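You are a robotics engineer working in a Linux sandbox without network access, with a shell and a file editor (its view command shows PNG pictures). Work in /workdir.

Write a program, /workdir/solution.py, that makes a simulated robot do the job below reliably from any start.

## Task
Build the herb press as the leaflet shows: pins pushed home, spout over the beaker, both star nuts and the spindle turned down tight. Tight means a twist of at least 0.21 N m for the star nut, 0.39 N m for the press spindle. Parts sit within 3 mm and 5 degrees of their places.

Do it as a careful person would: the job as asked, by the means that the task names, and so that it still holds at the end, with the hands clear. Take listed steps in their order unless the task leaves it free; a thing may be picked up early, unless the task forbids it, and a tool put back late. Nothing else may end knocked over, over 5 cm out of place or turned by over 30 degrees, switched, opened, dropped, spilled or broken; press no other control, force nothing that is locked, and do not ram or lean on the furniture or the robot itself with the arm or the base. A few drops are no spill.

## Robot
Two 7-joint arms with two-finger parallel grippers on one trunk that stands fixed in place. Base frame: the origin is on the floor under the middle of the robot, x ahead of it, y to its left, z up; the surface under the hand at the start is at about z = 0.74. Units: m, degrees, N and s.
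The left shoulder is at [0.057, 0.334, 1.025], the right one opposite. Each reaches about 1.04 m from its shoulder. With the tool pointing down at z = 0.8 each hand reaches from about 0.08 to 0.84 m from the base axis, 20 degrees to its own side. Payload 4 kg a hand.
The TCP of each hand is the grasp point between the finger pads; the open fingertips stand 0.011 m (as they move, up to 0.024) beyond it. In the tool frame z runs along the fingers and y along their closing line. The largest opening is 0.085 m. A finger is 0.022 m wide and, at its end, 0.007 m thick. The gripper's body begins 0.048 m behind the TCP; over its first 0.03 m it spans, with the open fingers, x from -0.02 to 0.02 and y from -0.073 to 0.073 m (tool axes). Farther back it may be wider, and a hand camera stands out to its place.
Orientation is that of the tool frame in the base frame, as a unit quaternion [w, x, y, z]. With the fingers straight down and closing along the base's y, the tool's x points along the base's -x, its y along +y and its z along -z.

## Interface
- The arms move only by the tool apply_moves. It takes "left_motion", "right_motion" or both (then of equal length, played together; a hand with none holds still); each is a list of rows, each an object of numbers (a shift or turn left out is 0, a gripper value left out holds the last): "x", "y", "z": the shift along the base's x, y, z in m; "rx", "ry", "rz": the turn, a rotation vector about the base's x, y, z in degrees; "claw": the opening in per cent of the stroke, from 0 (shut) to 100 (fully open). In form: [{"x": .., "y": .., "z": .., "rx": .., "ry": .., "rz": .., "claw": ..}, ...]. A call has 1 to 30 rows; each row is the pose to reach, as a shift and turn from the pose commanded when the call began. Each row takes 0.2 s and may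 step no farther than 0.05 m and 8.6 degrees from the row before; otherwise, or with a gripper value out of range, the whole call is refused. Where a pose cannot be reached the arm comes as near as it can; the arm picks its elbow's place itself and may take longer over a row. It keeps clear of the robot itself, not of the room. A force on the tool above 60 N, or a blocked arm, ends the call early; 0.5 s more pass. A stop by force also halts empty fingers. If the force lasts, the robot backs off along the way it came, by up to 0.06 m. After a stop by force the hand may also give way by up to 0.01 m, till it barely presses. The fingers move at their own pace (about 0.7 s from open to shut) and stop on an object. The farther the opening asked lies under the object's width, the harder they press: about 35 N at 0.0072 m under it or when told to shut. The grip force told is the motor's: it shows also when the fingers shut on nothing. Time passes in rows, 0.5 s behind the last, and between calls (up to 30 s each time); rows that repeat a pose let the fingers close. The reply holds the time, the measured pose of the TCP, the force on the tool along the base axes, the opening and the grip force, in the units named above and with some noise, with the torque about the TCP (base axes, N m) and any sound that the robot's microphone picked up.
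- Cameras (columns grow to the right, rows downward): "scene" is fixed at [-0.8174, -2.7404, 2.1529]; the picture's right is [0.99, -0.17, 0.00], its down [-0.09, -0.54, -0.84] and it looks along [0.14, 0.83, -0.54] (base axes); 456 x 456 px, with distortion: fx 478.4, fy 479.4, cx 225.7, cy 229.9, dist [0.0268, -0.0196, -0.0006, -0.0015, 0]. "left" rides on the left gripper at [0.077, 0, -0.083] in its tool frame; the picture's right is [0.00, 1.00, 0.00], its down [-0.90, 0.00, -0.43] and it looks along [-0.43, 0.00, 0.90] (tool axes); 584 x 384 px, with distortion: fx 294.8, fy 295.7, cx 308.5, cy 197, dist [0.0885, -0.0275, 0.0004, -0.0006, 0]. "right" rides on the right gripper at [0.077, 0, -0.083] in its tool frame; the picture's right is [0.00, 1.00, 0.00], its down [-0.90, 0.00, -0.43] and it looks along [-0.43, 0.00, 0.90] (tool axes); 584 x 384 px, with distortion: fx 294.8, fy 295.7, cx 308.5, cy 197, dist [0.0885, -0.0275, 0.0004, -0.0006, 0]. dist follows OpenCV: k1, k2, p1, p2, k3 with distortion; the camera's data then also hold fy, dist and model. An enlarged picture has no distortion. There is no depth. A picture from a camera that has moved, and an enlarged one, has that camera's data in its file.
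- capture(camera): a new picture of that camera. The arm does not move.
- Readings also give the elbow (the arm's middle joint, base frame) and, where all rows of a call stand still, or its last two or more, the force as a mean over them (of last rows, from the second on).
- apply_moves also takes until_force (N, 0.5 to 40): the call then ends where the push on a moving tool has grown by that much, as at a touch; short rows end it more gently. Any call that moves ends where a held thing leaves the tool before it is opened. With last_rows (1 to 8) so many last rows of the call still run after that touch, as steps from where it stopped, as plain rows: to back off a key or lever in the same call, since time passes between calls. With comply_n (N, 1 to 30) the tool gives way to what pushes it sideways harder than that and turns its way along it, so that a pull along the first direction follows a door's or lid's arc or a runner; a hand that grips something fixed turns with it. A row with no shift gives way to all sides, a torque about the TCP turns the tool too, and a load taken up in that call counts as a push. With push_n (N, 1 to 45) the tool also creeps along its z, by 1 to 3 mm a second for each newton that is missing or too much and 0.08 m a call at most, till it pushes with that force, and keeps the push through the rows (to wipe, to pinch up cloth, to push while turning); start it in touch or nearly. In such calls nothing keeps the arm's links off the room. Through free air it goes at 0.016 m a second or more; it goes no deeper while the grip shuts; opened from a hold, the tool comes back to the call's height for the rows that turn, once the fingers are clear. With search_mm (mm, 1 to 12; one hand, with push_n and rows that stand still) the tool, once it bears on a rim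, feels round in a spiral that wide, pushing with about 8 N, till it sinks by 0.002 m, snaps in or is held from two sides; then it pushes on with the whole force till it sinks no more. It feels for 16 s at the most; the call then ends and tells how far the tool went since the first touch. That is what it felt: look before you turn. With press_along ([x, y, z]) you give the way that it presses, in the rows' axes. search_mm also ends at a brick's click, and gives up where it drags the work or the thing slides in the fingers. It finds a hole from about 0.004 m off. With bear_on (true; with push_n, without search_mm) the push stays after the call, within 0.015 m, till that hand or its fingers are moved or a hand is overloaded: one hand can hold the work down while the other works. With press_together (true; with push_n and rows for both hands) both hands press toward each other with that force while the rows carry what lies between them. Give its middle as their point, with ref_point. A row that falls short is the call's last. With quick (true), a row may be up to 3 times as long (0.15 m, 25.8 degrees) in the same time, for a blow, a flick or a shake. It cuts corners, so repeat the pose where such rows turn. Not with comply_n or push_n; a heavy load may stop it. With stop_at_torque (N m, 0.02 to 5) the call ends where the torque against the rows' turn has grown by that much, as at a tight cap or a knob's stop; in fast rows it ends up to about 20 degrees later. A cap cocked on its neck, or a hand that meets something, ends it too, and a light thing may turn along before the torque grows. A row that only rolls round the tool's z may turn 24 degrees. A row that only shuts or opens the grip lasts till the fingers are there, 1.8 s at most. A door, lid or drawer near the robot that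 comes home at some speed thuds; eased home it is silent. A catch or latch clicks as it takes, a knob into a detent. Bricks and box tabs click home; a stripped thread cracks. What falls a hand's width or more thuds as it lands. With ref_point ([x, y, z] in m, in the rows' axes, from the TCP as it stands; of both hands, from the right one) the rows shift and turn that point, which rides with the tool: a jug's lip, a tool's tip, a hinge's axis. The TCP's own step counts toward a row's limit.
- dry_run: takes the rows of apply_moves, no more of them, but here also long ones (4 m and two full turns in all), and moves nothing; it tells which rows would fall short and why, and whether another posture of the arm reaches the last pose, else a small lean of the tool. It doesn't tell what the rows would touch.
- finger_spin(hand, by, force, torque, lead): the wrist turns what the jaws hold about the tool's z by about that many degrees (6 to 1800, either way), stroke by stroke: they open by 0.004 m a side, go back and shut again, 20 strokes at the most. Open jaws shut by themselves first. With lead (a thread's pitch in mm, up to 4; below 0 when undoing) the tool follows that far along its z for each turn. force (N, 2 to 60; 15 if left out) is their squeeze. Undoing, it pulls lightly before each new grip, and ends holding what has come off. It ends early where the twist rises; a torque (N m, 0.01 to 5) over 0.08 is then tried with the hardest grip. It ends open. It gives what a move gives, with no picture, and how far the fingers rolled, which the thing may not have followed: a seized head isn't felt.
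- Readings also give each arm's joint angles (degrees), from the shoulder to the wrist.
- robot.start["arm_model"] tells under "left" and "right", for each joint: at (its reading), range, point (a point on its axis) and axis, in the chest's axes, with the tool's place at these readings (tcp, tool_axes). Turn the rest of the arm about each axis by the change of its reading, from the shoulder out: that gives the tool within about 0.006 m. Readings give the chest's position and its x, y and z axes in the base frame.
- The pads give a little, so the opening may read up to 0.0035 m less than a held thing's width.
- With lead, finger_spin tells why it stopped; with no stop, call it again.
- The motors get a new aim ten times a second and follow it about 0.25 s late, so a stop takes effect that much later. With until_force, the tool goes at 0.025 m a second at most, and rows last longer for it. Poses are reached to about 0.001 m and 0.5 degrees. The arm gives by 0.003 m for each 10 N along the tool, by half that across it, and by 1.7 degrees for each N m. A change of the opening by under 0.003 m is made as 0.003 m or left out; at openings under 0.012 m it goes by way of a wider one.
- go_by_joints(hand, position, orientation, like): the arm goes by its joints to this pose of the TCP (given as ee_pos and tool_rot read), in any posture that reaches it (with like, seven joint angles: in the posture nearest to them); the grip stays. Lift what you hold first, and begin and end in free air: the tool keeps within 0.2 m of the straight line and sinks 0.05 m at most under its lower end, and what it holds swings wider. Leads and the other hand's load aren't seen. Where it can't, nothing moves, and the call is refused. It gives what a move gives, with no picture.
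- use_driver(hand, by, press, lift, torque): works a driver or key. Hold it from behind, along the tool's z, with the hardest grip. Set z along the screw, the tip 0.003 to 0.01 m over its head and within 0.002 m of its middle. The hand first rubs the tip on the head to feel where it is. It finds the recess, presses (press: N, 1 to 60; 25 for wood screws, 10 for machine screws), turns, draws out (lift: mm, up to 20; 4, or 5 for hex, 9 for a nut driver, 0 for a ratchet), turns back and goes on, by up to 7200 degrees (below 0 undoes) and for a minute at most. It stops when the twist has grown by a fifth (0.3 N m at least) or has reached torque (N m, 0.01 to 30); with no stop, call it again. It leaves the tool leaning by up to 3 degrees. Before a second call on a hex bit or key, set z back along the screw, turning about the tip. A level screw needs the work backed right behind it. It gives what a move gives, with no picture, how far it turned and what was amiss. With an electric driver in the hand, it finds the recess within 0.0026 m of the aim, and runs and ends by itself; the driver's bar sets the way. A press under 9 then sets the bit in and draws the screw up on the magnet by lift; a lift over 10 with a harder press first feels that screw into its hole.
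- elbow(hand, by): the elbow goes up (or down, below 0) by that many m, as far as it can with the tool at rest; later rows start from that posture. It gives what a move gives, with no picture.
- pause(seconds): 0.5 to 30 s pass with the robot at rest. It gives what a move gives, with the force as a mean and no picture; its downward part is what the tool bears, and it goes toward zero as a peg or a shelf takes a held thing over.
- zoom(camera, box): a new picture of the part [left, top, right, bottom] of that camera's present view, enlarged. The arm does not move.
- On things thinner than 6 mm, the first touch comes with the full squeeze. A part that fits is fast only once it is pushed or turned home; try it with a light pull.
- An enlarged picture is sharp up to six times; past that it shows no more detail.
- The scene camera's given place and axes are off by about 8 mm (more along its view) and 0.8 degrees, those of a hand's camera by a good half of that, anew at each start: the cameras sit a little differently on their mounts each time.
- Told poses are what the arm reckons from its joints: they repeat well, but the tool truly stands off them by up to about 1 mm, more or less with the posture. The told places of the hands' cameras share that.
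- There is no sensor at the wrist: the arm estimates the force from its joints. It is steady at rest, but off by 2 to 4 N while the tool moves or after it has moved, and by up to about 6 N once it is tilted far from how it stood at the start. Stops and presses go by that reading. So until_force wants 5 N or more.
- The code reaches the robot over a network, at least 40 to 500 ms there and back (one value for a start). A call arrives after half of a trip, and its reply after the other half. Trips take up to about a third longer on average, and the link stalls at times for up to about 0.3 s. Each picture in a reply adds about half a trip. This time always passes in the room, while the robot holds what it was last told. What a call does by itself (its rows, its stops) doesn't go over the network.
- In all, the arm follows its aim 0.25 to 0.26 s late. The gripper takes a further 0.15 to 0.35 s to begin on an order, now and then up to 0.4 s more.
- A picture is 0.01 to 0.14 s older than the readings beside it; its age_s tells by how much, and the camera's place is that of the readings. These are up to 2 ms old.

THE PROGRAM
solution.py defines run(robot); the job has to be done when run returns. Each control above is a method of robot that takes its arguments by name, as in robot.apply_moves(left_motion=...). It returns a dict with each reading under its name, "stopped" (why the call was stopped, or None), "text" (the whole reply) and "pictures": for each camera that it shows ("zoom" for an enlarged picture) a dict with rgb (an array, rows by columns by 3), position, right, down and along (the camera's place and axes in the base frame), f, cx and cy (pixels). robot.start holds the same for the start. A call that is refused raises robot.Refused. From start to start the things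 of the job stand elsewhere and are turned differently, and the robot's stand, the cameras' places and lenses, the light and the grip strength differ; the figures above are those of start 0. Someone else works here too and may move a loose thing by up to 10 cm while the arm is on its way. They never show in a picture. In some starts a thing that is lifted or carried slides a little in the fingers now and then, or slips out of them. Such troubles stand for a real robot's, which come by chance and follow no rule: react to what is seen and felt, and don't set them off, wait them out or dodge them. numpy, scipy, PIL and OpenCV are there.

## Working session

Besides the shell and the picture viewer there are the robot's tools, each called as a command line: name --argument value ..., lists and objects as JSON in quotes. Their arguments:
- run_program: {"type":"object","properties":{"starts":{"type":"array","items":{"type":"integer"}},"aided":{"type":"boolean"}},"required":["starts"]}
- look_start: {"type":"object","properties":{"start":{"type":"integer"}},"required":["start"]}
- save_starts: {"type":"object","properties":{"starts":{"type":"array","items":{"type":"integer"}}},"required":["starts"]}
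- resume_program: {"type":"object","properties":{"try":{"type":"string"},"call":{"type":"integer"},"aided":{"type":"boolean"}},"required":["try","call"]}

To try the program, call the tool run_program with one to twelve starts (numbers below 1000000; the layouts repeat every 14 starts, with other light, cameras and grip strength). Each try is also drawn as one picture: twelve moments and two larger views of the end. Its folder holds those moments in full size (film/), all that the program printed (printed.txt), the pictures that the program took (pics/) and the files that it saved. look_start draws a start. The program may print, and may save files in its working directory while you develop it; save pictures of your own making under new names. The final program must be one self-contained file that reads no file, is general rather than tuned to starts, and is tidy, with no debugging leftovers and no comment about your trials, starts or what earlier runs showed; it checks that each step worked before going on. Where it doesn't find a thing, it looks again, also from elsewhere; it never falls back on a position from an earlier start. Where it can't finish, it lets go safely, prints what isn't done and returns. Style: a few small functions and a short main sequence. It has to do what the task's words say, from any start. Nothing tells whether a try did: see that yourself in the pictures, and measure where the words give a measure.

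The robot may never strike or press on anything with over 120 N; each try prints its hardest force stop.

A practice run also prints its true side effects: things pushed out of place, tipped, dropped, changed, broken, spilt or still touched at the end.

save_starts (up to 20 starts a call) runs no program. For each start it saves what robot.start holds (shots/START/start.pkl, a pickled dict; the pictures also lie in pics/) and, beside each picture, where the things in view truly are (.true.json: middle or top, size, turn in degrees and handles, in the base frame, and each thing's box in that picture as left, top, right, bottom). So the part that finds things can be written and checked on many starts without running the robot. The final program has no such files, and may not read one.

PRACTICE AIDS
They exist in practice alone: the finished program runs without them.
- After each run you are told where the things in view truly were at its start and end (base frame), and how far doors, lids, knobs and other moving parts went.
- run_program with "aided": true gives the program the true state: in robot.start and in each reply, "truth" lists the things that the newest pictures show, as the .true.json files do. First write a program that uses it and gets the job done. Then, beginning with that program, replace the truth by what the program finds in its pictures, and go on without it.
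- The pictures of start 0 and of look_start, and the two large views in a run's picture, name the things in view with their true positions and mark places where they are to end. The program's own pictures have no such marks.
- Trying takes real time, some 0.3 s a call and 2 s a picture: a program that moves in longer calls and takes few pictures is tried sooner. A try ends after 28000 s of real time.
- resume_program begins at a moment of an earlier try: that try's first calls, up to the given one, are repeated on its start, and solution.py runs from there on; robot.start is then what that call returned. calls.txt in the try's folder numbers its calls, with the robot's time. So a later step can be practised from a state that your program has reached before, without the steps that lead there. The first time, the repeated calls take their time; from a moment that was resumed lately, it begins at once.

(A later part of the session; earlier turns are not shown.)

run_program --starts '[2,5,7,12]' --aided true

```text
start 2: the program ran to its end; ended at 2944 s after 1495 calls; force stops 0; side effects: none; picture: runs/040_start2/film.png
truly, at the start (base frame, m): steel upright middle [0.638, 0.492, 0.838], turned -94.0 degrees; locking pin middle [0.561, -0.283, 0.757], turned -56.0 degrees; locking pin middle [0.592, -0.329, 0.757], turned -56.0 degrees; small beaker middle [0.768, -0.009, 0.765], turned -125.0 degrees; juice pan middle [0.582, -0.113, 0.756], turned -6.0 degrees; perforated basket middle [0.752, -0.199, 0.775], turned 81.0 degrees; pressure plate middle [0.461, 0.138, 0.756], turned -156.0 degrees; press crossbar middle [0.489, 0.246, 0.748], turned 177.0 degrees; star nut middle [0.425, 0.317, 0.75], turned 38.0 degrees; star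 nut middle [0.535, 0.366, 0.75], turned 25.0 degrees; press spindle middle [0.721, 0.296, 0.751], turned -19.0 degrees; pin cradle middle [0.573, -0.31, 0.749], turned -56.0 degrees; herb press base middle [0.615, 0.1, 0.774], turned -90.0 degrees
truly, at the end (base frame, m): steel upright middle [0.648, 0.181, 0.841], turned -90.0 degrees; locking pin middle [0.637, 0.181, 0.774], turned -90.0 degrees; steel upright middle [0.648, 0.02, 0.841], turned -90.0 degrees; locking pin middle [0.637, 0.02, 0.774], turned 90.0 degrees; small beaker middle [0.558, 0.101, 0.776], turned -158.0 degrees; juice pan middle [0.632, 0.1, 0.816], turned -90.0 degrees; perforated basket middle [0.649, 0.1, 0.846], turned 37.0 degrees; pressure plate middle [0.65, 0.1, 0.882], turned 106.0 degrees; press crossbar middle [0.649, 0.1, 0.912], turned 90.0 degrees; star nut middle [0.425, 0.317, 0.75], turned 38.0 degrees; star nut middle [0.462, 0.369, 0.75], turned -137.0 degrees; press spindle middle [0.721, 0.296, 0.751], turned -19.0 degrees; drilled rest middle [0.633, 0.407, 0.76], turned -94.0 degrees; pin cradle middle [0.573, -0.309, 0.749], turned -55.0 degrees; herb press base middle [0.616, 0.1, 0.774], turned -90.0 degrees
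Not done: nut, nut, spindle

start 5: the program ran to its end; ended at 2893 s after 1467 calls; force stops 0; side effects: press yoke was dropped, not set down; press basket was dropped, not set down; press pan was dropped, not set down; picture: runs/040_start5/film.png
truly, at the start (base frame, m): steel upright middle [0.71, 0.317, 0.838], turned -111.0 degrees; locking pin middle [0.505, -0.301, 0.757], turned -78.0 degrees; steel upright middle [0.691, 0.266, 0.838], turned -111.0 degrees; locking pin middle [0.517, -0.355, 0.757], turned -78.0 degrees; small beaker middle [0.39, -0.15, 0.765], turned -27.0 degrees; juice pan middle [0.655, -0.291, 0.756], turned 168.0 degrees; perforated basket middle [0.749, -0.478, 0.775], turned 61.0 degrees; pressure plate middle [0.391, -0.301, 0.756], turned -1.0 degrees; press crossbar middle [0.509, 0.199, 0.748], turned -114.0 degrees; star nut middle [0.411, 0.257, 0.75], turned 91.0 degrees; star nut middle [0.414, -0.069, 0.75], turned 68.0 degrees; press spindle middle [0.654, 0.318, 0.785], turned 46.0 degrees; pin cradle middle [0.506, -0.33, 0.749], turned -77.0 degrees; herb press base middle [0.566, -0.05, 0.774], turned -90.0 degrees; drilled rest middle [0.68, 0.238, 0.76], turned -111.0 degrees
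truly, at the end (base frame, m): steel upright middle [0.598, -0.13, 0.841], turned -90.0 degrees; locking pin middle [0.587, 0.03, 0.774], turned -90.0 degrees; steel upright middle [0.598, 0.03, 0.841], turned -90.0 degrees; locking pin middle [0.587, -0.13, 0.774], turned -88.0 degrees; small beaker middle [0.508, -0.049, 0.776], turned -21.0 degrees; juice pan middle [0.582, -0.05, 0.816], turned -91.0 degrees; perforated basket middle [0.599, -0.05, 0.846], turned -64.0 degrees; pressure plate middle [0.6, -0.05, 0.882], turned 6.0 degrees; press crossbar middle [0.599, -0.049, 0.912], turned -90.0 degrees; star nut middle [0.411, 0.257, 0.75], turned 91.0 degrees; star nut middle [0.397, -0.003, 0.75], turned 105.0 degrees; press spindle middle [0.654, 0.318, 0.785], turned 46.0 degrees; pin cradle middle [0.506, -0.33, 0.749], turned -77.0 degrees; drilled rest middle [0.68, 0.238, 0.76], turned -111.0 degrees; herb press base middle [0.566, -0.05, 0.774], turned -90.0 degrees
Not done: nut, nut, spindle

start 7: the program ran to its end; ended at 834 s after 464 calls; force stops 0; side effects: none; picture: runs/040_start7/film.png
truly, at the start (base frame, m): steel upright middle [0.714, 0.38, 0.838], turned -89.0 degrees; locking pin middle [0.627, -0.336, 0.757], turned -87.0 degrees; steel upright middle [0.715, 0.325, 0.838], turned -89.0 degrees; locking pin middle [0.631, -0.392, 0.757], turned -87.0 degrees; small beaker middle [0.436, -0.136, 0.765], turned -2.0 degrees; juice pan middle [0.692, -0.203, 0.756], turned 175.0 degrees; perforated basket middle [0.54, -0.181, 0.775], turned 96.0 degrees; pressure plate middle [0.415, -0.003, 0.756], turned -136.0 degrees; press crossbar middle [0.461, 0.193, 0.748], turned -75.0 degrees; star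 nut middle [0.581, 0.222, 0.75], turned -149.0 degrees; star nut middle [0.579, 0.364, 0.75], turned -21.0 degrees; press spindle middle [0.736, 0.501, 0.751], turned -156.0 degrees; pin cradle middle [0.623, -0.365, 0.749], turned -86.0 degrees; herb press base middle [0.615, 0.05, 0.774], turned -90.0 degrees
truly, at the end (base frame, m): steel upright middle [0.648, 0.13, 0.841], turned -90.0 degrees; locking pin middle [0.627, -0.336, 0.757], turned -87.0 degrees; steel upright middle [0.544, 0.243, 0.755], turned -173.0 degrees; locking pin middle [0.631, -0.392, 0.757], turned -87.0 degrees; small beaker middle [0.436, -0.136, 0.765], turned -2.0 degrees; juice pan middle [0.692, -0.203, 0.756], turned 175.0 degrees; perforated basket middle [0.54, -0.181, 0.775], turned 96.0 degrees; pressure plate middle [0.415, -0.003, 0.756], turned -136.0 degrees; press crossbar middle [0.456, 0.193, 0.748], turned -74.0 degrees; star nut middle [0.588, 0.192, 0.75], turned -80.0 degrees; star nut middle [0.579, 0.364, 0.75], turned -21.0 degrees; press spindle middle [0.736, 0.501, 0.751], turned -156.0 degrees; drilled rest middle [0.715, 0.295, 0.76], turned -89.0 degrees; pin cradle middle [0.623, -0.365, 0.749], turned -86.0 degrees; herb press base middle [0.615, 0.05, 0.774], turned -90.0 degrees
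Not done: upright, pin, pin, beaker, pan, basket, plate, crossbar, nut, nut, spindle

start 12: the program ran to its end; ended at 3066 s after 1686 calls; force stops 0; side effects: none; picture: runs/040_start12/film.png
truly, at the start (base frame, m): steel upright middle [0.629, 0.462, 0.838], turned -96.0 degrees; locking pin middle [0.475, -0.203, 0.757], turned -110.0 degrees; steel upright middle [0.623, 0.407, 0.838], turned -96.0 degrees; locking pin middle [0.456, -0.256, 0.757], turned -110.0 degrees; small beaker middle [0.423, -0.395, 0.765], turned 105.0 degrees; juice pan middle [0.708, -0.194, 0.756], turned -170.0 degrees; perforated basket middle [0.515, -0.473, 0.775], turned 14.0 degrees; pressure plate middle [0.573, -0.28, 0.756], turned -94.0 degrees; press crossbar middle [0.475, 0.307, 0.748], turned 86.0 degrees; star nut middle [0.702, -0.015, 0.75], turned 152.0 degrees; star nut middle [0.736, 0.47, 0.75], turned -171.0 degrees; press spindle middle [0.738, 0.269, 0.751], turned -87.0 degrees; pin cradle middle [0.46, -0.229, 0.749], turned -110.0 degrees; herb press base middle [0.565, 0.05, 0.774], turned -90.0 degrees; drilled rest middle [0.62, 0.377, 0.76], turned -96.0 degrees; leaflet middle [0.898, 0.08, 0.873], turned -90.0 degrees
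truly, at the end (base frame, m): steel upright middle [0.598, -0.03, 0.841], turned -90.0 degrees; locking pin middle [0.587, -0.03, 0.774], turned -90.0 degrees; steel upright middle [0.598, 0.131, 0.841], turned -90.0 degrees; locking pin middle [0.587, 0.131, 0.774], turned -90.0 degrees; small beaker middle [0.509, 0.05, 0.776], turned 180.0 degrees; juice pan middle [0.582, 0.05, 0.816], turned -89.0 degrees; perforated basket middle [0.598, 0.05, 0.846], turned 102.0 degrees; pressure plate middle [0.599, 0.051, 0.882], turned -165.0 degrees; press crossbar middle [0.598, 0.051, 0.912], turned 90.0 degrees; star nut middle [0.618, 0.002, 0.765], turned 41.0 degrees; star nut middle [0.598, 0.131, 0.937], turned 165.0 degrees; press spindle middle [0.738, 0.269, 0.751], turned -87.0 degrees; pin cradle middle [0.461, -0.229, 0.749], turned -110.0 degrees; drilled rest middle [0.62, 0.377, 0.76], turned -96.0 degrees; herb press base middle [0.566, 0.05, 0.774], turned -90.0 degrees
Not done: nut, spindle
```

```bash
cd /workdir && for r in 040_start2 040_start5; do echo == $r; grep -E 'DROP|TRUE|Trouble|SLIP|RELOC|Not done|Error|SOUND|insert False' runs/$r/log.txt | grep -v 'Trouble: dropped' | cut -c1-170; done
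```

```text
== 040_start2
[c130 t241 p20] DROP upright at [637. 393. 824.] tilt 0 from [634. 437. 748.]
[c178 t316 p28] TRUE upright [(517, 307, 757, 83), (638, 492, 838, 0)] MINE [(637, 491, 838, 0), (516, 308, 756, 83)]
[c244 t450 p44] DROP upright at [535. 374. 794.] tilt 81 from [536. 394. 746.]
[c293 t531 p52] TRUE upright [(522, 285, 759, 82), (648, 180, 841, 0)] MINE [(647, 179, 839, 0), (522, 286, 758, 81)]
[c379 t709 p72] DROP pin at [ 586. -332.  824.] tilt 90 from [ 587. -332.  757.]
[c425 t783 p80] TRUE pin [(562, -282, 757, 90), (583, -369, 757, 90)] MINE [(560, -282, 757, 90), (582, -369, 757, 91)]
[c484 t906 p94] DROP pin at [ 579. -365.  770.] tilt 91 from [ 578. -365.  758.]
[c530 t979 p102] TRUE pin [(527, -454, 749, 90), (637, 181, 774, 90)] MINE [(636, 180, 774, 89), (527, -454, 748, 86)]
[c605 t1133 p118] DROP beaker at [740.  14. 922.] tilt 0 from [768.  -9. 740.]
[c653 t1211 p126] TRUE beaker [(814, -129, 765, 0)] MINE [(813, -128, 766, 0)]
Trouble: the pan is not where it was.
[c758 t1413 p147] TRUE pan [(527, -123, 756, 0)] MINE [(527, -121, 757, 0)]
[c787 t1493 p152] DROP pan at [541. -20. 844.] tilt 3 from [ 528. -108.  740.]
[c837 t1574 p160] TRUE pan [(511, -29, 761, 9)] MINE [(512, -28, 760, 9)]
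[c915 t1741 p176] DROP basket at [563. -97. 904.] tilt 0 from [ 751. -199.  740.]
[c962 t1813 p184] TRUE basket [(613, -154, 775, 0)] MINE [(612, -154, 775, 0)]
[c1045 t1984 p200] DROP plate at [507. 112. 865.] tilt 0 from [460. 137. 740.]
[c1093 t2060 p208] TRUE plate [(487, 102, 756, 0)] MINE [(485, 102, 755, 0)]
[c1157 t2187 p224] DROP crossbar at [516. 199. 895.] tilt 0 from [489. 238. 740.]
[c1204 t2262 p232] TRUE crossbar [(515, 200, 758, 6)] MINE [(514, 200, 759, 7)]
Trouble: no hand can take the nut as it lies.
[c1294 t2465 p251] TRUE crossbar [(649, 100, 912, 0)] MINE [(648, 99, 912, 0)]
Trouble: no hand can take the nut as it lies.
[c1333 t2553 p259] TRUE crossbar [(649, 100, 912, 0)] MINE [(648, 99, 912, 0)]
Trouble: no hand can take the nut as it lies.
[c1371 t2640 p267] TRUE crossbar [(649, 100, 912, 0)] MINE [(648, 99, 912, 0)]
Trouble: no hand can take the nut as it lies.
[c1407 t2722 p275] TRUE crossbar [(649, 100, 912, 0)] MINE [(648, 99, 912, 0)]
Trouble: no hand can take the nut as it lies.
[c1447 t2812 p283] TRUE crossbar [(649, 100, 912, 0)] MINE [(648, 99, 912, 0)]
Trouble: no hand can take the nut as it lies.
[c1485 t2897 p291] TRUE crossbar [(649, 100, 912, 0)] MINE [(648, 99, 912, 0)]
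Trouble: no hand can take the nut as it lies.
Not done: nut, nut, spindle
== 040_start5
[c124 t234 p18] DROP upright at [690. 267. 784.] tilt 0 from [690. 267. 748.]
[c171 t310 p26] TRUE upright [(691, 266, 838, 0), (710, 317, 838, 0)] MINE [(709, 317, 838, 0), (690, 267, 838, 0)]
[c239 t447 p42] DROP upright at [633.  14. 853.] tilt 0 from [710. 318. 748.]
[c286 t524 p50] TRUE upright [(598, 30, 841, 0), (633, 12, 841, 0)] MINE [(597, 31, 838, 0), (631, 13, 839, 0)]
[c357 t661 p68] DROP pin at [ 480. -198.  806.] tilt 90 from [ 501. -301.  757.]
[c407 t743 p76] TRUE pin [(493, -199, 749, 90), (517, -355, 757, 90)] MINE [(517, -355, 757, 90), (492, -198, 748, 86)]
[c479 t895 p92] DROP pin at [ 523. -234.  835.] tilt 91 from [ 511. -356.  757.]
[c525 t967 p100] TRUE pin [(469, -220, 749, 90), (587, 30, 774, 90)] MINE [(586, 30, 774, 88), (469, -219, 748, 86)]
Trouble: no hand can take the pin as it lies.
[c563 t1056 p108] TRUE pin [(469, -220, 749, 90), (587, 30, 774, 90)] MINE [(586, 31, 773, 88), (468, -219, 748, 86)]
[c637 t1218 p124] DROP beaker at [ 389. -149.  785.] tilt 0 from [ 389. -150.  740.]
[c686 t1297 p132] TRUE beaker [(388, -153, 765, 0)] MINE [(387, -151, 766, 0)]
[c750 t1437 p148] DROP pan at [478. -93. 875.] tilt 0 from [ 650. -307.  740.]
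[c798 t1514 p156] TRUE pan [(429, -106, 760, 11)] MINE [(430, -106, 761, 9)]
[c872 t1671 p174] DROP basket at [ 691. -147.  905.] tilt 2 from [ 749. -476.  740.]
[c920 t1748 p182] TRUE basket [(672, -150, 786, 72)] MINE [(670, -148, 786, 72)]
[c998 t1910 p200] DROP plate at [ 416. -227.  820.] tilt 0 from [ 391. -303.  740.]
[c1046 t1985 p208] TRUE plate [(416, -225, 756, 0)] MINE [(415, -225, 755, 0)]
[c1119 t2127 p224] DROP crossbar at [522. 157. 857.] tilt 0 from [509. 200. 740.]
[c1169 t2205 p232] TRUE crossbar [(523, 165, 748, 0)] MINE [(522, 166, 748, 0)]
Trouble: no hand can take the nut as it lies.
[c1267 t2418 p253] TRUE crossbar [(599, -49, 912, 0)] MINE [(598, -47, 912, 0)]
Trouble: no hand can take the nut as it lies.
[c1306 t2507 p261] TRUE crossbar [(599, -49, 912, 0)] MINE [(598, -48, 912, 0)]
Trouble: no hand can take the nut as it lies.
[c1344 t2592 p269] TRUE crossbar [(599, -49, 912, 0)] MINE [(598, -48, 913, 0)]
Trouble: no hand can take the nut as it lies.
[c1380 t2674 p277] TRUE crossbar [(599, -49, 912, 0)] MINE [(598, -48, 912, 0)]
Trouble: no hand can take the nut as it lies.
[c1419 t2761 p285] TRUE crossbar [(599, -49, 912, 0)] MINE [(598, -47, 912, 0)]
Trouble: no hand can take the nut as it lies.
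[c1457 t2846 p293] TRUE crossbar [(599, -49, 912, 0)] MINE [(598, -47, 912, 0)]
Trouble: no hand can take the nut as it lies.
Not done: nut, nut, spindle
```

```bash
cd /workdir && for r in 040_start7 040_start12; do echo == $r; grep -E 'DROP|TRUE|Trouble|SLIP|RELOC|Not done|Error|SOUND|insert False' runs/$r/log.txt | grep -v 'Trouble: dropped' | cut -c1-170; done
```

```text
== 040_start7
[c130 t226 p20] DROP upright at [673. 256. 824.] tilt 0 from [714. 326. 748.]
[c177 t297 p28] TRUE upright [(544, 243, 755, 87), (714, 380, 838, 0)] MINE [(713, 380, 838, 0), (548, 247, 750, 90)]
Trouble: no hand can take the upright as it lies.
[c264 t462 p47] TRUE upright [(544, 243, 755, 87), (648, 130, 841, 0)] MINE [(647, 130, 840, 0), (546, 246, 750, 90)]
Trouble: no hand can take the upright as it lies.
[c303 t534 p55] TRUE upright [(544, 243, 755, 87), (648, 130, 841, 0)] MINE [(647, 130, 839, 0), (543, 245, 750, 90)]
Trouble: no hand can take the upright as it lies.
[c341 t603 p63] TRUE upright [(544, 243, 755, 87), (648, 130, 841, 0)] MINE [(647, 130, 840, 0), (543, 246, 750, 90)]
Trouble: no hand can take the upright as it lies.
[c377 t666 p71] TRUE upright [(544, 243, 755, 87), (648, 130, 841, 0)] MINE [(647, 130, 840, 0), (543, 245, 750, 90)]
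Trouble: no hand can take the upright as it lies.
[c416 t735 p79] TRUE upright [(544, 243, 755, 87), (648, 130, 841, 0)] MINE [(647, 130, 840, 0), (542, 245, 750, 90)]
Trouble: no hand can take the upright as it lies.
[c454 t804 p87] TRUE upright [(544, 243, 755, 87), (648, 130, 841, 0)] MINE [(647, 130, 840, 0), (543, 245, 750, 90)]
Trouble: no hand can take the upright as it lies.
Not done: upright, pin, pin, beaker, pan, basket, plate, crossbar, nut, nut, spindle
== 040_start12
[c125 t225 p18] DROP upright at [623. 407. 774.] tilt 0 from [623. 407. 748.]
[c171 t295 p26] TRUE upright [(623, 407, 838, 0), (629, 462, 838, 0)] MINE [(628, 460, 838, 0), (622, 405, 838, 0)]
[c248 t410 p46] SLIP upright at [568. 139. 822.] from [629. 460. 748.] w 0.0 t since lift 12
Trouble: the upright has slipped out of the fingers.
[c293 t480 p54] TRUE upright [(575, 179, 830, 0), (598, 130, 841, 0)] MINE [(597, 129, 838, 0), (575, 178, 830, 0)]
[c356 t610 p68] DROP pin at [ 470. -201.  792.] tilt 90 from [ 470. -201.  757.]
[c401 t678 p76] TRUE pin [(456, -256, 757, 90), (488, -209, 757, 90)] MINE [(454, -256, 757, 90), (486, -210, 757, 91)]
[c477 t815 p94] DROP pin at [ 482. -208.  803.] tilt 91 from [ 483. -208.  758.]
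[c526 t892 p102] TRUE pin [(490, -210, 757, 90), (587, 130, 774, 90)] MINE [(586, 130, 774, 89), (487, -211, 756, 85)]
[c594 t1026 p116] DROP beaker at [ 423. -395.  775.] tilt 0 from [ 423. -395.  740.]
[c640 t1097 p124] TRUE beaker [(423, -395, 765, 0)] MINE [(422, -396, 766, 0)]
[c703 t1214 p138] DROP pan at [ 710. -210.  760.] tilt 0 from [ 710. -209.  740.]
[c749 t1286 p146] TRUE pan [(707, -191, 756, 0)] MINE [(706, -193, 757, 0)]
Trouble: the pan is not where it was.
[c805 t1410 p156] TRUE pan [(686, -281, 756, 0)] MINE [(684, -283, 756, 0)]
[c873 t1551 p172] DROP basket at [ 514. -474.  762.] tilt 0 from [ 515. -473.  740.]
[c922 t1628 p180] TRUE basket [(513, -468, 775, 0)] MINE [(511, -469, 775, 0)]
[c987 t1742 p196] DROP plate at [ 573. -281.  776.] tilt 0 from [ 573. -281.  740.]
[c1037 t1823 p204] TRUE plate [(573, -280, 756, 0)] MINE [(571, -281, 755, 0)]
[c1056 t1867 p207] SLIP plate at [ 573. -280.  785.] from [ 573. -280.  740.] w 0.0 t since lift 3
Trouble: the plate has slipped out of the fingers.
[c1100 t1935 p215] TRUE plate [(575, -278, 756, 0)] MINE [(573, -278, 755, 0)]
[c1181 t2074 p233] DROP crossbar at [572. 115. 949.] tilt 0 from [474. 307. 740.]
[c1229 t2147 p241] TRUE crossbar [] MINE [(392, 138, 748, 0)]
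[c1300 t2288 p257] DROP nut at [643. 294. 895.] tilt 2 from [736. 468. 740.]
[c1349 t2363 p265] TRUE nut [(643, 296, 790, 0), (702, -15, 750, 0)] MINE [(700, -16, 750, 0), (642, 294, 790, 2)]
[c1435 t2522 p285] DROP nut at [692. -21. 900.] tilt 2 from [701. -16. 740.]
[c1484 t2600 p293] TRUE nut [(598, 131, 937, 0), (618, 2, 765, 90)] MINE [(597, 129, 937, 1), (619, 10, 755, 90)]
Trouble: no hand can take the nut as it lies.
[c1523 t2683 p301] TRUE nut [(598, 131, 937, 0), (618, 2, 765, 90)] MINE [(597, 129, 937, 1), (619, 10, 755, 90)]
Trouble: no hand can take the nut as it lies.
[c1562 t2767 p309] TRUE nut [(598, 131, 937, 0), (618, 2, 765, 90)] MINE [(597, 129, 937, 1), (618, 10, 755, 90)]
Trouble: no hand can take the nut as it lies.
[c1598 t2846 p317] TRUE nut [(598, 131, 937, 0), (618, 2, 765, 90)] MINE [(597, 129, 937, 1), (619, 11, 755, 90)]
Trouble: no hand can take the nut as it lies.
[c1638 t2934 p325] TRUE nut [(598, 131, 937, 0), (618, 2, 765, 90)] MINE [(597, 129, 937, 1), (619, 10, 755, 90)]
Trouble: no hand can take the nut as it lies.
[c1676 t3020 p333] TRUE nut [(598, 131, 937, 0), (618, 2, 765, 90)] MINE [(597, 129, 937, 1), (650, 48, 766, 101)]
Trouble: no hand can take the nut as it lies.
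Not done: nut, spindle
```

```bash
cd /workdir && ls && wc -l src/*.py && cat src/a_geom.py src/b_solid.py src/c_parts.py
```

```text
__pycache__
collect.py
dev0.py
dev1.py
dev_log.py
devlib.py
drop.py
dry.py
ed.py
fall.py
fallplan.py
find.py
hdr.py
lg.sh
mk.sh
mont.py
mounts.pkl
old
par.sh
phantom.py
pics
runs
scenes
sf.py
shots
solution.py
src
st.py
start0
t
top.py
trk.py
trk2.py
trk3.py
tune.py
v
   77 src/a_geom.py
  137 src/b_solid.py
  123 src/c_parts.py
  154 src/d_vision.py
  153 src/e_arm.py
  204 src/f_find.py
  150 src/g_plan.py
  259 src/h_job.py
  116 src/i_turn.py
 1373 total
from bisect import insort
from collections import Counter, namedtuple
from contextlib import suppress
from functools import lru_cache
from itertools import islice, product

import cv2
import numpy as np
from numpy.linalg import inv as inverse
from scipy import ndimage
from scipy.spatial.transform import Rotation

TABLE = 0.74
UP = np.array([0.0, 0.0, 1.0])


def frame(pos=(0, 0, 0), turn=(0, 0, 0)):
    """A pose as a 4 x 4 matrix, from a place and a rotation vector in degrees."""
    pose = np.eye(4)
    pose[:3, :3] = cv2.Rodrigues(np.radians(np.asarray(turn, float)))[0]
    pose[:3, 3] = pos
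    return pose


def yawed(yaw, pos=(0, 0, 0)):
    return frame(pos, (0, 0, yaw))


def along_z(mm):
    return frame((0, 0, mm / 1000))


def apply(pose, points):
    return np.asarray(points) @ pose[:3, :3].T + pose[:3, 3]


def turn_of(pose):
    return Rotation.from_matrix(pose[:3, :3]).as_rotvec(degrees=True)


def bearing_of(vectors):
    return np.degrees(np.arctan2(vectors[..., 1], vectors[..., 0]))


def yaw_of(pose):
    return bearing_of(pose[:3, 0])


def tilt_of(pose):
    return np.degrees(np.arccos(np.clip(pose[..., 2, 2], -1, 1)))


def wrap(angle, period=360):
    return (angle + period / 2) % period - period / 2


def dot(vectors, others):
    return (vectors * others).sum(axis=-1)


def unit(vectors):
    return vectors / np.maximum(np.linalg.norm(vectors, axis=-1, keepdims=True), 1e-12)


DOWN = frame(turn=(0, 180, 0))


def tool_pose(state):
    """The pose for a state: x, y, z, the lean as a turn about x and y, and the yaw."""
    return frame(state[:3], (state[3], state[4], 0)) @ yawed(state[5]) @ DOWN


def tool_state(pose, near_yaw=0.0):
    axis = np.cross(-UP, pose[:3, 2])
    lean = unit(axis) * np.degrees(np.arctan2(np.linalg.norm(axis), -pose[2, 2]))
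    yaw = yaw_of(frame(turn=-lean) @ pose @ DOWN)
    return np.r_[pose[:3, 3], lean[:2], near_yaw + wrap(yaw - near_yaw)]


class Solid:
    """A box, or a cylinder along its own z. Sizes are in mm. A flat one is only a mark to be seen."""

    def __init__(self, size, at, turn=(0, 0, 0), bore=0, lobes=0, rims=(-1, 1), clear=False):
        self.round = len(size) == 2
        self.half = np.array([size[0], size[-2], size[-1]]) / 2000
        self.pose = frame(np.array(at) / 1000, turn)
        self.back = inverse(self.pose)
        self.bore, self.lobes, self.rims, self.clear = bore / 2000, lobes / 1000, rims, clear
        self.mark, self.extent = size[-1] == 0, np.abs(self.pose[:3, :3]) @ self.half

    def distance(self, points):
        p = apply(self.back, points)
        gaps = np.abs(p) - self.half
        if self.round:
            radius = np.hypot(p[:, 0], p[:, 1])
            wall = np.maximum(radius - self.half[0], self.bore - radius if self.bore else -1)
            gaps = np.c_[wall, gaps[:, 2]]
        return np.linalg.norm(np.maximum(gaps, 0), axis=1) + np.minimum(gaps.max(axis=1), 0)

    def hides(self, eye, points):
        """Which of the points it screens from the eye; a camera's own housing does not count."""
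        start = apply(self.back, eye)
        way = apply(self.back, points) - start
        way[np.abs(way) < 1e-9] = 1e-9
        half = self.half - [self.lobes * 2, self.lobes * 2, 0] - 0.0003
        ends = np.array([(-half - start) / way, (half - start) / way])
        enter = np.maximum(ends.min(axis=0).max(axis=1), 0.03 / np.linalg.norm(way, axis=1))
        leave = np.minimum(ends.max(axis=0).min(axis=1), 1)
        if not self.round:
            return enter < leave
        flat = (way[:, :2] ** 2).sum(axis=1)
        middle = -way[:, :2] @ start[:2] / flat
        miss = start[:2] @ start[:2] - middle ** 2 * flat
        outer, inner = (np.sqrt(np.maximum(r ** 2 - miss, 0) / flat) for r in (half[0], self.bore + 0.0003))
        enter, leave = np.maximum(enter, middle - outer), np.minimum(leave, middle + outer)
        through_bore = (self.bore > 0) & (enter >= middle - inner) & (leave <= middle + inner)
        return (enter < leave) & ~through_bore

    def edges(self, eye, step):
        """Points on its edges and its outline as seen from the eye, with their directions; fewer along a slender box."""
        curves = []
        radius, _, height = self.half
        if self.round:
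            angle = np.linspace(0, 2 * np.pi, max(16, int(2 * np.pi * radius / step)) + 1)
            outer = radius - self.lobes * (1 - np.cos(6 * angle))
            rims = [(outer, height), (self.bore, height)] if 1 in self.rims else []
            rims += [(outer, -height)] if -1 in self.rims and height else []
            curves += [np.c_[r * np.cos(angle), r * np.sin(angle), 0 * angle + z] for r, z in rims if np.any(r)]
            x, y, _ = apply(self.back, eye)
            if np.hypot(x, y) > 1.5 * radius and height and not self.lobes:
                for a in np.arctan2(y, x) + np.array([-1, 1]) * np.arccos(radius / np.hypot(x, y)):
                    ends = [[radius * np.cos(a), radius * np.sin(a), z] for z in (-height, height)]
                    curves.append(np.linspace(*ends, int(2 * height / step) + 3))
        elif self.rims:
            corners = {(x, y, z) for x in (-1, 1) for y in (-1, 1) for z in ((0,) if self.mark else (-1, 1))}
            for corner in sorted(corners):
                for axis in np.flatnonzero(np.array(corner) < 0):
                    start = corner * self.half
                    end = np.where(np.arange(3) == axis, -start, start)
                    length = 2 * min(self.half[axis], 2 * np.median(self.half))
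                    curves.append(np.linspace(start, end, int(length / step) + 3))
        points = np.vstack([(c[1:] + c[:-1]) / 2 for c in curves] + [np.zeros((0, 3))])
        ways = np.vstack([unit(np.diff(c, axis=0)) for c in curves] + [np.zeros((0, 3))])
        return apply(self.pose, points), ways @ self.pose[:3, :3].T

    @lru_cache(None)
    def skin(self, step):
        """Points all over its surface."""
        axes = [np.linspace(-h, h, int(np.ceil(2 * h / step)) + 1) for h in self.half]
        grid = np.stack(np.meshgrid(*axes), axis=-1).reshape(-1, 3)
        grid = grid[np.isclose(np.abs(grid), self.half).any(axis=1)]
        if self.round:
            radius = np.maximum(np.hypot(grid[:, 0], grid[:, 1]), 1e-9)
            wanted = np.maximum(np.abs(grid[:, :2]).max(axis=1), self.bore)
            grid[:, :2] *= (wanted / radius)[:, None]
        return apply(self.pose, grid)


class Thing:
    """A rigid thing made of solids, at a pose."""

    def __init__(self, kind, pose, solids=None):
        self.kind, self.pose, self.solids = kind, pose, solids or SHAPES[kind]
        self.body = [s for s in self.solids if not s.mark]
        corners = np.array([s.pose[:3, 3] + sign * s.extent for s in self.body for sign in SIDES])
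        self.middle, self.radius = (corners.min(axis=0) + corners.max(axis=0)) / 2, np.linalg.norm(np.ptp(corners, axis=0)) / 2

    @property
    def place(self):
        return self.pose[:3, 3]

    @property
    def centre(self):
        return apply(self.pose, self.middle)

    def distance(self, points, limit=0.02):
        """The least distance from the points to it, up to a limit."""
        points = points[np.square(points - self.centre) @ np.ones(3) < (self.radius + limit) ** 2]
        points, gaps = (points - self.place) @ self.pose[:3, :3], [limit]
        for solid in self.body if len(points) else ():
            x, y, z = (np.abs(points - solid.pose[:3, 3]) < solid.extent + limit).T
            if len(near := points[x & y & z]):
                gaps.append(solid.distance(near).min())
        return min(gaps)

    def skin(self, step=0.004):
        return apply(self.pose, np.vstack([solid.skin(step) for solid in self.body]))

    def gap(self, others):
        """How far it is from the nearest of the others; below zero, how deep it is in one."""
        points = np.vstack([self.skin(), apply(self.pose, self.body[0].pose[:3, 3])])
        return min([0.02] + [other.distance(points) for other in others])

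    def hides(self, eye, points):
        back = inverse(self.pose)
        eye, points = apply(back, eye), apply(back, points)
        return np.any([s.hides(eye, points) & (not s.clear) for s in self.body], axis=0)

    def edges(self, eye, step, others=()):
        """Its edge points that the eye can see and their directions, in its own frame."""
        points, ways = [], []
        for solid in self.solids:
            p, w = solid.edges(apply(inverse(self.pose), eye), step)
            keep = np.ones(len(p), bool)
            for other in self.body:
                if other is not solid and not solid.mark:
                    keep &= other.distance(p) > 0.0002
            points.append(p[keep])
            ways.append(w[keep])
        points, ways = np.vstack(points), np.vstack(ways)
        for thing in (self, *others):
            seen = ~thing.hides(eye, apply(self.pose, points))
            points, ways = points[seen], ways[seen]
        return points, ways


ALONG_X, ALONG_Y, OVER = (0, 90, 0), (90, 0, 0), (0, 180, 0)
SIDES = (1, -1)
SHAPES = {
    "base": [Solid((185, 210, 10), (-32.6, 0, 5)), Solid((59.8, 58), (0, 0, 39)),
             Solid((51.3, 0), (-90, 0, 14.3), bore=46.2)]
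    + [solid for s in SIDES for solid in (Solid((33.3, 35.7, 40.3), (0, 80 * s, 30.15)),
                                          Solid((12.9, 20.9, 0), (0, 80 * s, 50.3)),
                                          Solid((8.8, 0), (-16.7, 80 * s, 35), ALONG_X))],
    "leaflet": [Solid((3, 420, 297), (-24, 0, 132.5), (0, 27, 0)), Solid((193, 420, 0), (0, 0, 2)),
                Solid((140, 410, 60), (15, 0, 30), rims=()), Solid((199, 420, 14), (0, 0, 7), rims=(), clear=True)],
    "rest": [Solid((80, 230, 40), (0, 0, 20)), Solid((17.7, 0), (0, -75, 40))],
    "cradle": [Solid((71, 100, 8), (0, 0, 4)), Solid((20, 100, 10.5), (25.5, 0, 13.25))],
    "pan": [Solid((119.2, 22.6), (0, 0, 22.7), bore=113.6), Solid((111, 11.8), (0, 0, 5.9), rims=()),
            Solid((108.5, 0), (0, 0, 13.4)), Solid((7.7, 32), (-74, 0, 14.3), ALONG_X, rims=())]
    + [Solid((5.2, 10, 4.8), apply(yawed(a), (41.4, 0, 14.5)), (0, 0, a)) for a in range(30, 360, 60)],
    "basket": [Solid((75.6, 70), (0, 0, 35), bore=73), Solid((73, 54), (0, 0, 27), rims=())],
    "crossbar": [Solid((34, 200, 16), (0, 0, 8)), Solid((27.5, 0), (0, 0, 16), bore=17.3)]
    + [Solid((9.3, 0), (0, 80 * s, 16)) for s in SIDES],
    "upright": [Solid((12, 20, 154), (0, 0, 77)), Solid((8, 26), (0, 0, 167))]
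    + [Solid((8.6, 0), (6 * s, 0, 25), ALONG_X) for s in SIDES],
    "spindle": [Solid((15.8, 63.7), (0, 0, 35.35)), Solid((9, 4), (0, 0, 1.5)), Solid((25.8, 22), (0, 0, 78.2)),
                Solid((9, 87), (0, 0, 79.3), ALONG_Y, rims=())]
    + [Solid((15.6, 13), (0, 50 * s, 79.3), ALONG_Y, rims=()) for s in SIDES],
    "plate": [Solid((68.6, 5.5), (0, 0, 2.75)), Solid((24, 26), (0, 0, 18.5))],
    "pin": [Solid((17.9, 27), (0, 0, 13.7)), Solid((7.7, 39), (0, 0, -19.5))],
    "beaker": [Solid((42.9, 49), (0, 0, 26), bore=40, rims=(-1,), clear=True),
               Solid((46.3, 2), (0, 0, 51.4), bore=40, rims=(1,), clear=True)],
    "nut": [Solid((33, 12), (0, 0, 14), lobes=1.5), Solid((22, 8), (0, 0, 4))] + [Solid((8, 0), (0, 0, z)) for z in (0, 20)],
}


def posed(mm, turn=(0, 0, 0)):
    return frame(np.array(mm) / 1000, turn)


def lying(middle, height, turn):
    """The pose of a thing on its side, with the point of its axis that lies so far along at this height."""
    return posed((0, 0, height), turn) @ along_z(-middle)


# The ways in which things rest, if not only on their foot, and the places that the holders have for them.
STANDING = np.eye(4)
LIES = {"spindle": [lying(79.3, 14.4, (0, -85, 0)), STANDING],
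        "upright": [lying(90, 6, ALONG_X), yawed(90) @ lying(90, 10, ALONG_Y), STANDING],
        "crossbar": [yawed(90)],
        "pin": [lying(0, 9, (0, 86, 0))],
        "beaker": [STANDING, lying(25, 21.5, ALONG_X)],
        "basket": [STANDING, lying(35, 37.8, ALONG_X)],
        "nut": [STANDING, lying(14, 15.5, ALONG_Y), lying(20, 0, OVER), lying(0, 10, (0, 65, 0))]}
SLOTS = {"upright": ("rest", [posed((0, y, 8)) for y in (30, 85, -30, -85)]),
         "pin": ("cradle", [posed((-2, 28 * s, 17.3), (0, -90, 0)) for s in SIDES])}

# Things that look the same however they are turned, and the turns worth trying for those that nearly do.
TURNED = ("beaker", "basket", "plate", "pin")
SPINS = {"pan": range(0, 360, 10), "nut": (0, 20, -20), "spindle": (6, -6)}
SYMMETRY = {"pan": 360, "upright": 180, "crossbar": 180, "spindle": 180}

# A grip: its point and width, and how far the fingertips go beyond the point (mm); the directions of the closing
# line round the part's axis and the tool's leans from that axis (degrees); the opening to ask for (mm); a cost; and
# the turn of the closing line toward the axis, for a part that has to be taken by its ends.
Grip = namedtuple("Grip", "point width depth bearings leans squeeze cost skew", defaults=[(0, 12, 25, 35, 45), 0, 0, 0])
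ANY, ROUND, STEEP = range(0, 360, 15), range(0, 180, 15), (45, 55, 65, 90, 110, 135)
GRIPS = {
    "upright": [Grip((0, 0, 130), 12, 16, [90]), Grip((0, 0, 130), 20, 16, [0]),
                Grip((0, 0, 169), 8, 10, ROUND, cost=3), Grip((6, 0, 100), 20, 7.5, [0, 180], STEEP, cost=6),
                Grip((10, 0, 100), 12, 12, [90, 270], STEEP, cost=6)],
    "pin": [Grip((0, 0, 19), 18, 4, ROUND, (90, 80, 75, 70, 65)), Grip((0, 0, -6), 66, 3, ANY, [0], 0, 8, 90)],
    "beaker": [Grip((0, 0, 33), 42.8, 13, ROUND, squeeze=38.5), Grip((0, 0, 28), 42.8, 9, ROUND, STEEP, 38.5, 6),
               Grip((0, 0, 26), 52, 9, ANY, [0], 48, 8, 90)],
    "pan": [Grip((0, 58, 27), 4, 9, ANY)],
    "basket": [Grip((0, 0, 56), 75.6, 11, ROUND, squeeze=72), Grip((0, 0, 42), 75.6, 7, ROUND, STEEP, 72, 6)],
    "plate": [Grip((0, 0, 20), 24, 11, ROUND)],
    "crossbar": [Grip((off, 0, 9), 34, 6.5, [90, 270], cost=off / 10) for off in (0, 30, 60)],
    "nut": [Grip((0, 0, 14), 28.8, 10, [30, 90, 150]), Grip((0, 0, 14), 31, 7, ROUND, (45, 55), cost=6),
            Grip((0, 0, 5), 28.8, 7, [30, 90, 150], [135], cost=6)],
    "spindle": [Grip((0, 0, 39), 16, 4.5, [*ROUND, 5, 10, 170, 175], (35, 45, 55, 85, 100, 115)),
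                Grip((0, 0, 79), 25.8, 10, [90])],
}

# A step of the leaflet: the part, its seat on the base, the turns about the seat's axis that it may have, the height
# over the seat from which it goes in (mm), the earlier steps whose parts carry it, and the length of its thread (mm).
Step = namedtuple("Step", "kind seat spins entry hosts thread", defaults=[(), 0])
STEPS = [Step("upright", posed((0, 80, 10)), (0, 180), 46), Step("upright", posed((0, -80, 10)), (0, 180), 46),
         Step("pin", posed((-16.65, 80, 35), (0, -90, 0)), ANY, 45),
         Step("pin", posed((-16.65, -80, 35), (0, -90, 0)), ANY, 45),
         Step("beaker", posed((-90, 0, 10)), ANY, 11), Step("pan", along_z(60), (0,), 16),
         Step("basket", along_z(72), ANY, 14, [5]), Step("plate", along_z(126), ANY, 22, [6]),
         Step("crossbar", along_z(164), (0, 180), 32, [0, 1]),
         Step("nut", posed((0, 80, 187)), ANY, 9, [0], 7), Step("nut", posed((0, -80, 187)), ANY, 9, [1], 7),
         Step("spindle", along_z(170.3), ANY, 16, [8], 12)]
NEEDED = Counter(["base", "leaflet", "rest", "cradle"] + [step.kind for step in STEPS])

# How a threaded part is turned: the thread's pitch, the height at which the fingers meet the part and how far they go
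# beyond, their opening on the way back and on the stroke, and their lift between strokes (mm); the tool's yaw on the
# part, the period of that, the stroke and its idle first part (degrees); the twist to stop at and to end with (N m).
Drive = namedtuple("Drive", "pitch height depth opening squeeze lift phase period stroke slack stop twist")
DRIVES = {"nut": Drive(1.25, 14, 6, 42, 0, 0, 30, 60, 120, 0, 0.4, 0.45),
          "spindle": Drive(2, 79, 13, 50, 50, 38, 60, 180, 207, 27, 0.5, 0.65)}


def lies_of(kind):
    return LIES.get(kind, [STANDING])


def fingertip(opening):
    """How far the fingertips stand beyond the TCP at this opening, both in mm."""
    return np.sqrt(57.1 ** 2 - (opening / 2 - 5.7) ** 2) - 33.1


@lru_cache(None)
def gripper(opening):
    """The solids of a hand in the tool frame, the eight of the fingers first."""
    half, tip = opening / 2, fingertip(opening)
    paired = [(-11, 11, half, half + 7, tip - 37.5, tip), (-11, 11, half + 7, half + 13, tip - 37.5, tip - 6),
              (-19.5, 19.5, half - 2, half + 19, tip - 60, tip - 38), (-14, 14, half + 19, half + 33, tip - 60, tip - 45),
              (-19.5, 19.5, half - 2, 52 + half / 2, -50, tip - 58), (-20, 20, 0, 62 + half / 4, -90, -47)]
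    spans = [(x0, x1, s * y0, s * y1, z0, z1) for x0, x1, y0, y1, z0, z1 in paired for s in SIDES]
    spans += [(64, 97, -15, 15, -116, -84), (37, 70, -15, 15, -125, -95), (-54, -30, -18, 18, -120, -83),
              (34, 79, -47, 47, -166, -134)]
    boxes = [Solid(np.abs(np.diff(span)[::2]), np.reshape(span, (3, 2)).mean(axis=1)) for span in spans]
    return boxes + [Solid((78, 270), (0, 0, -225))]
```

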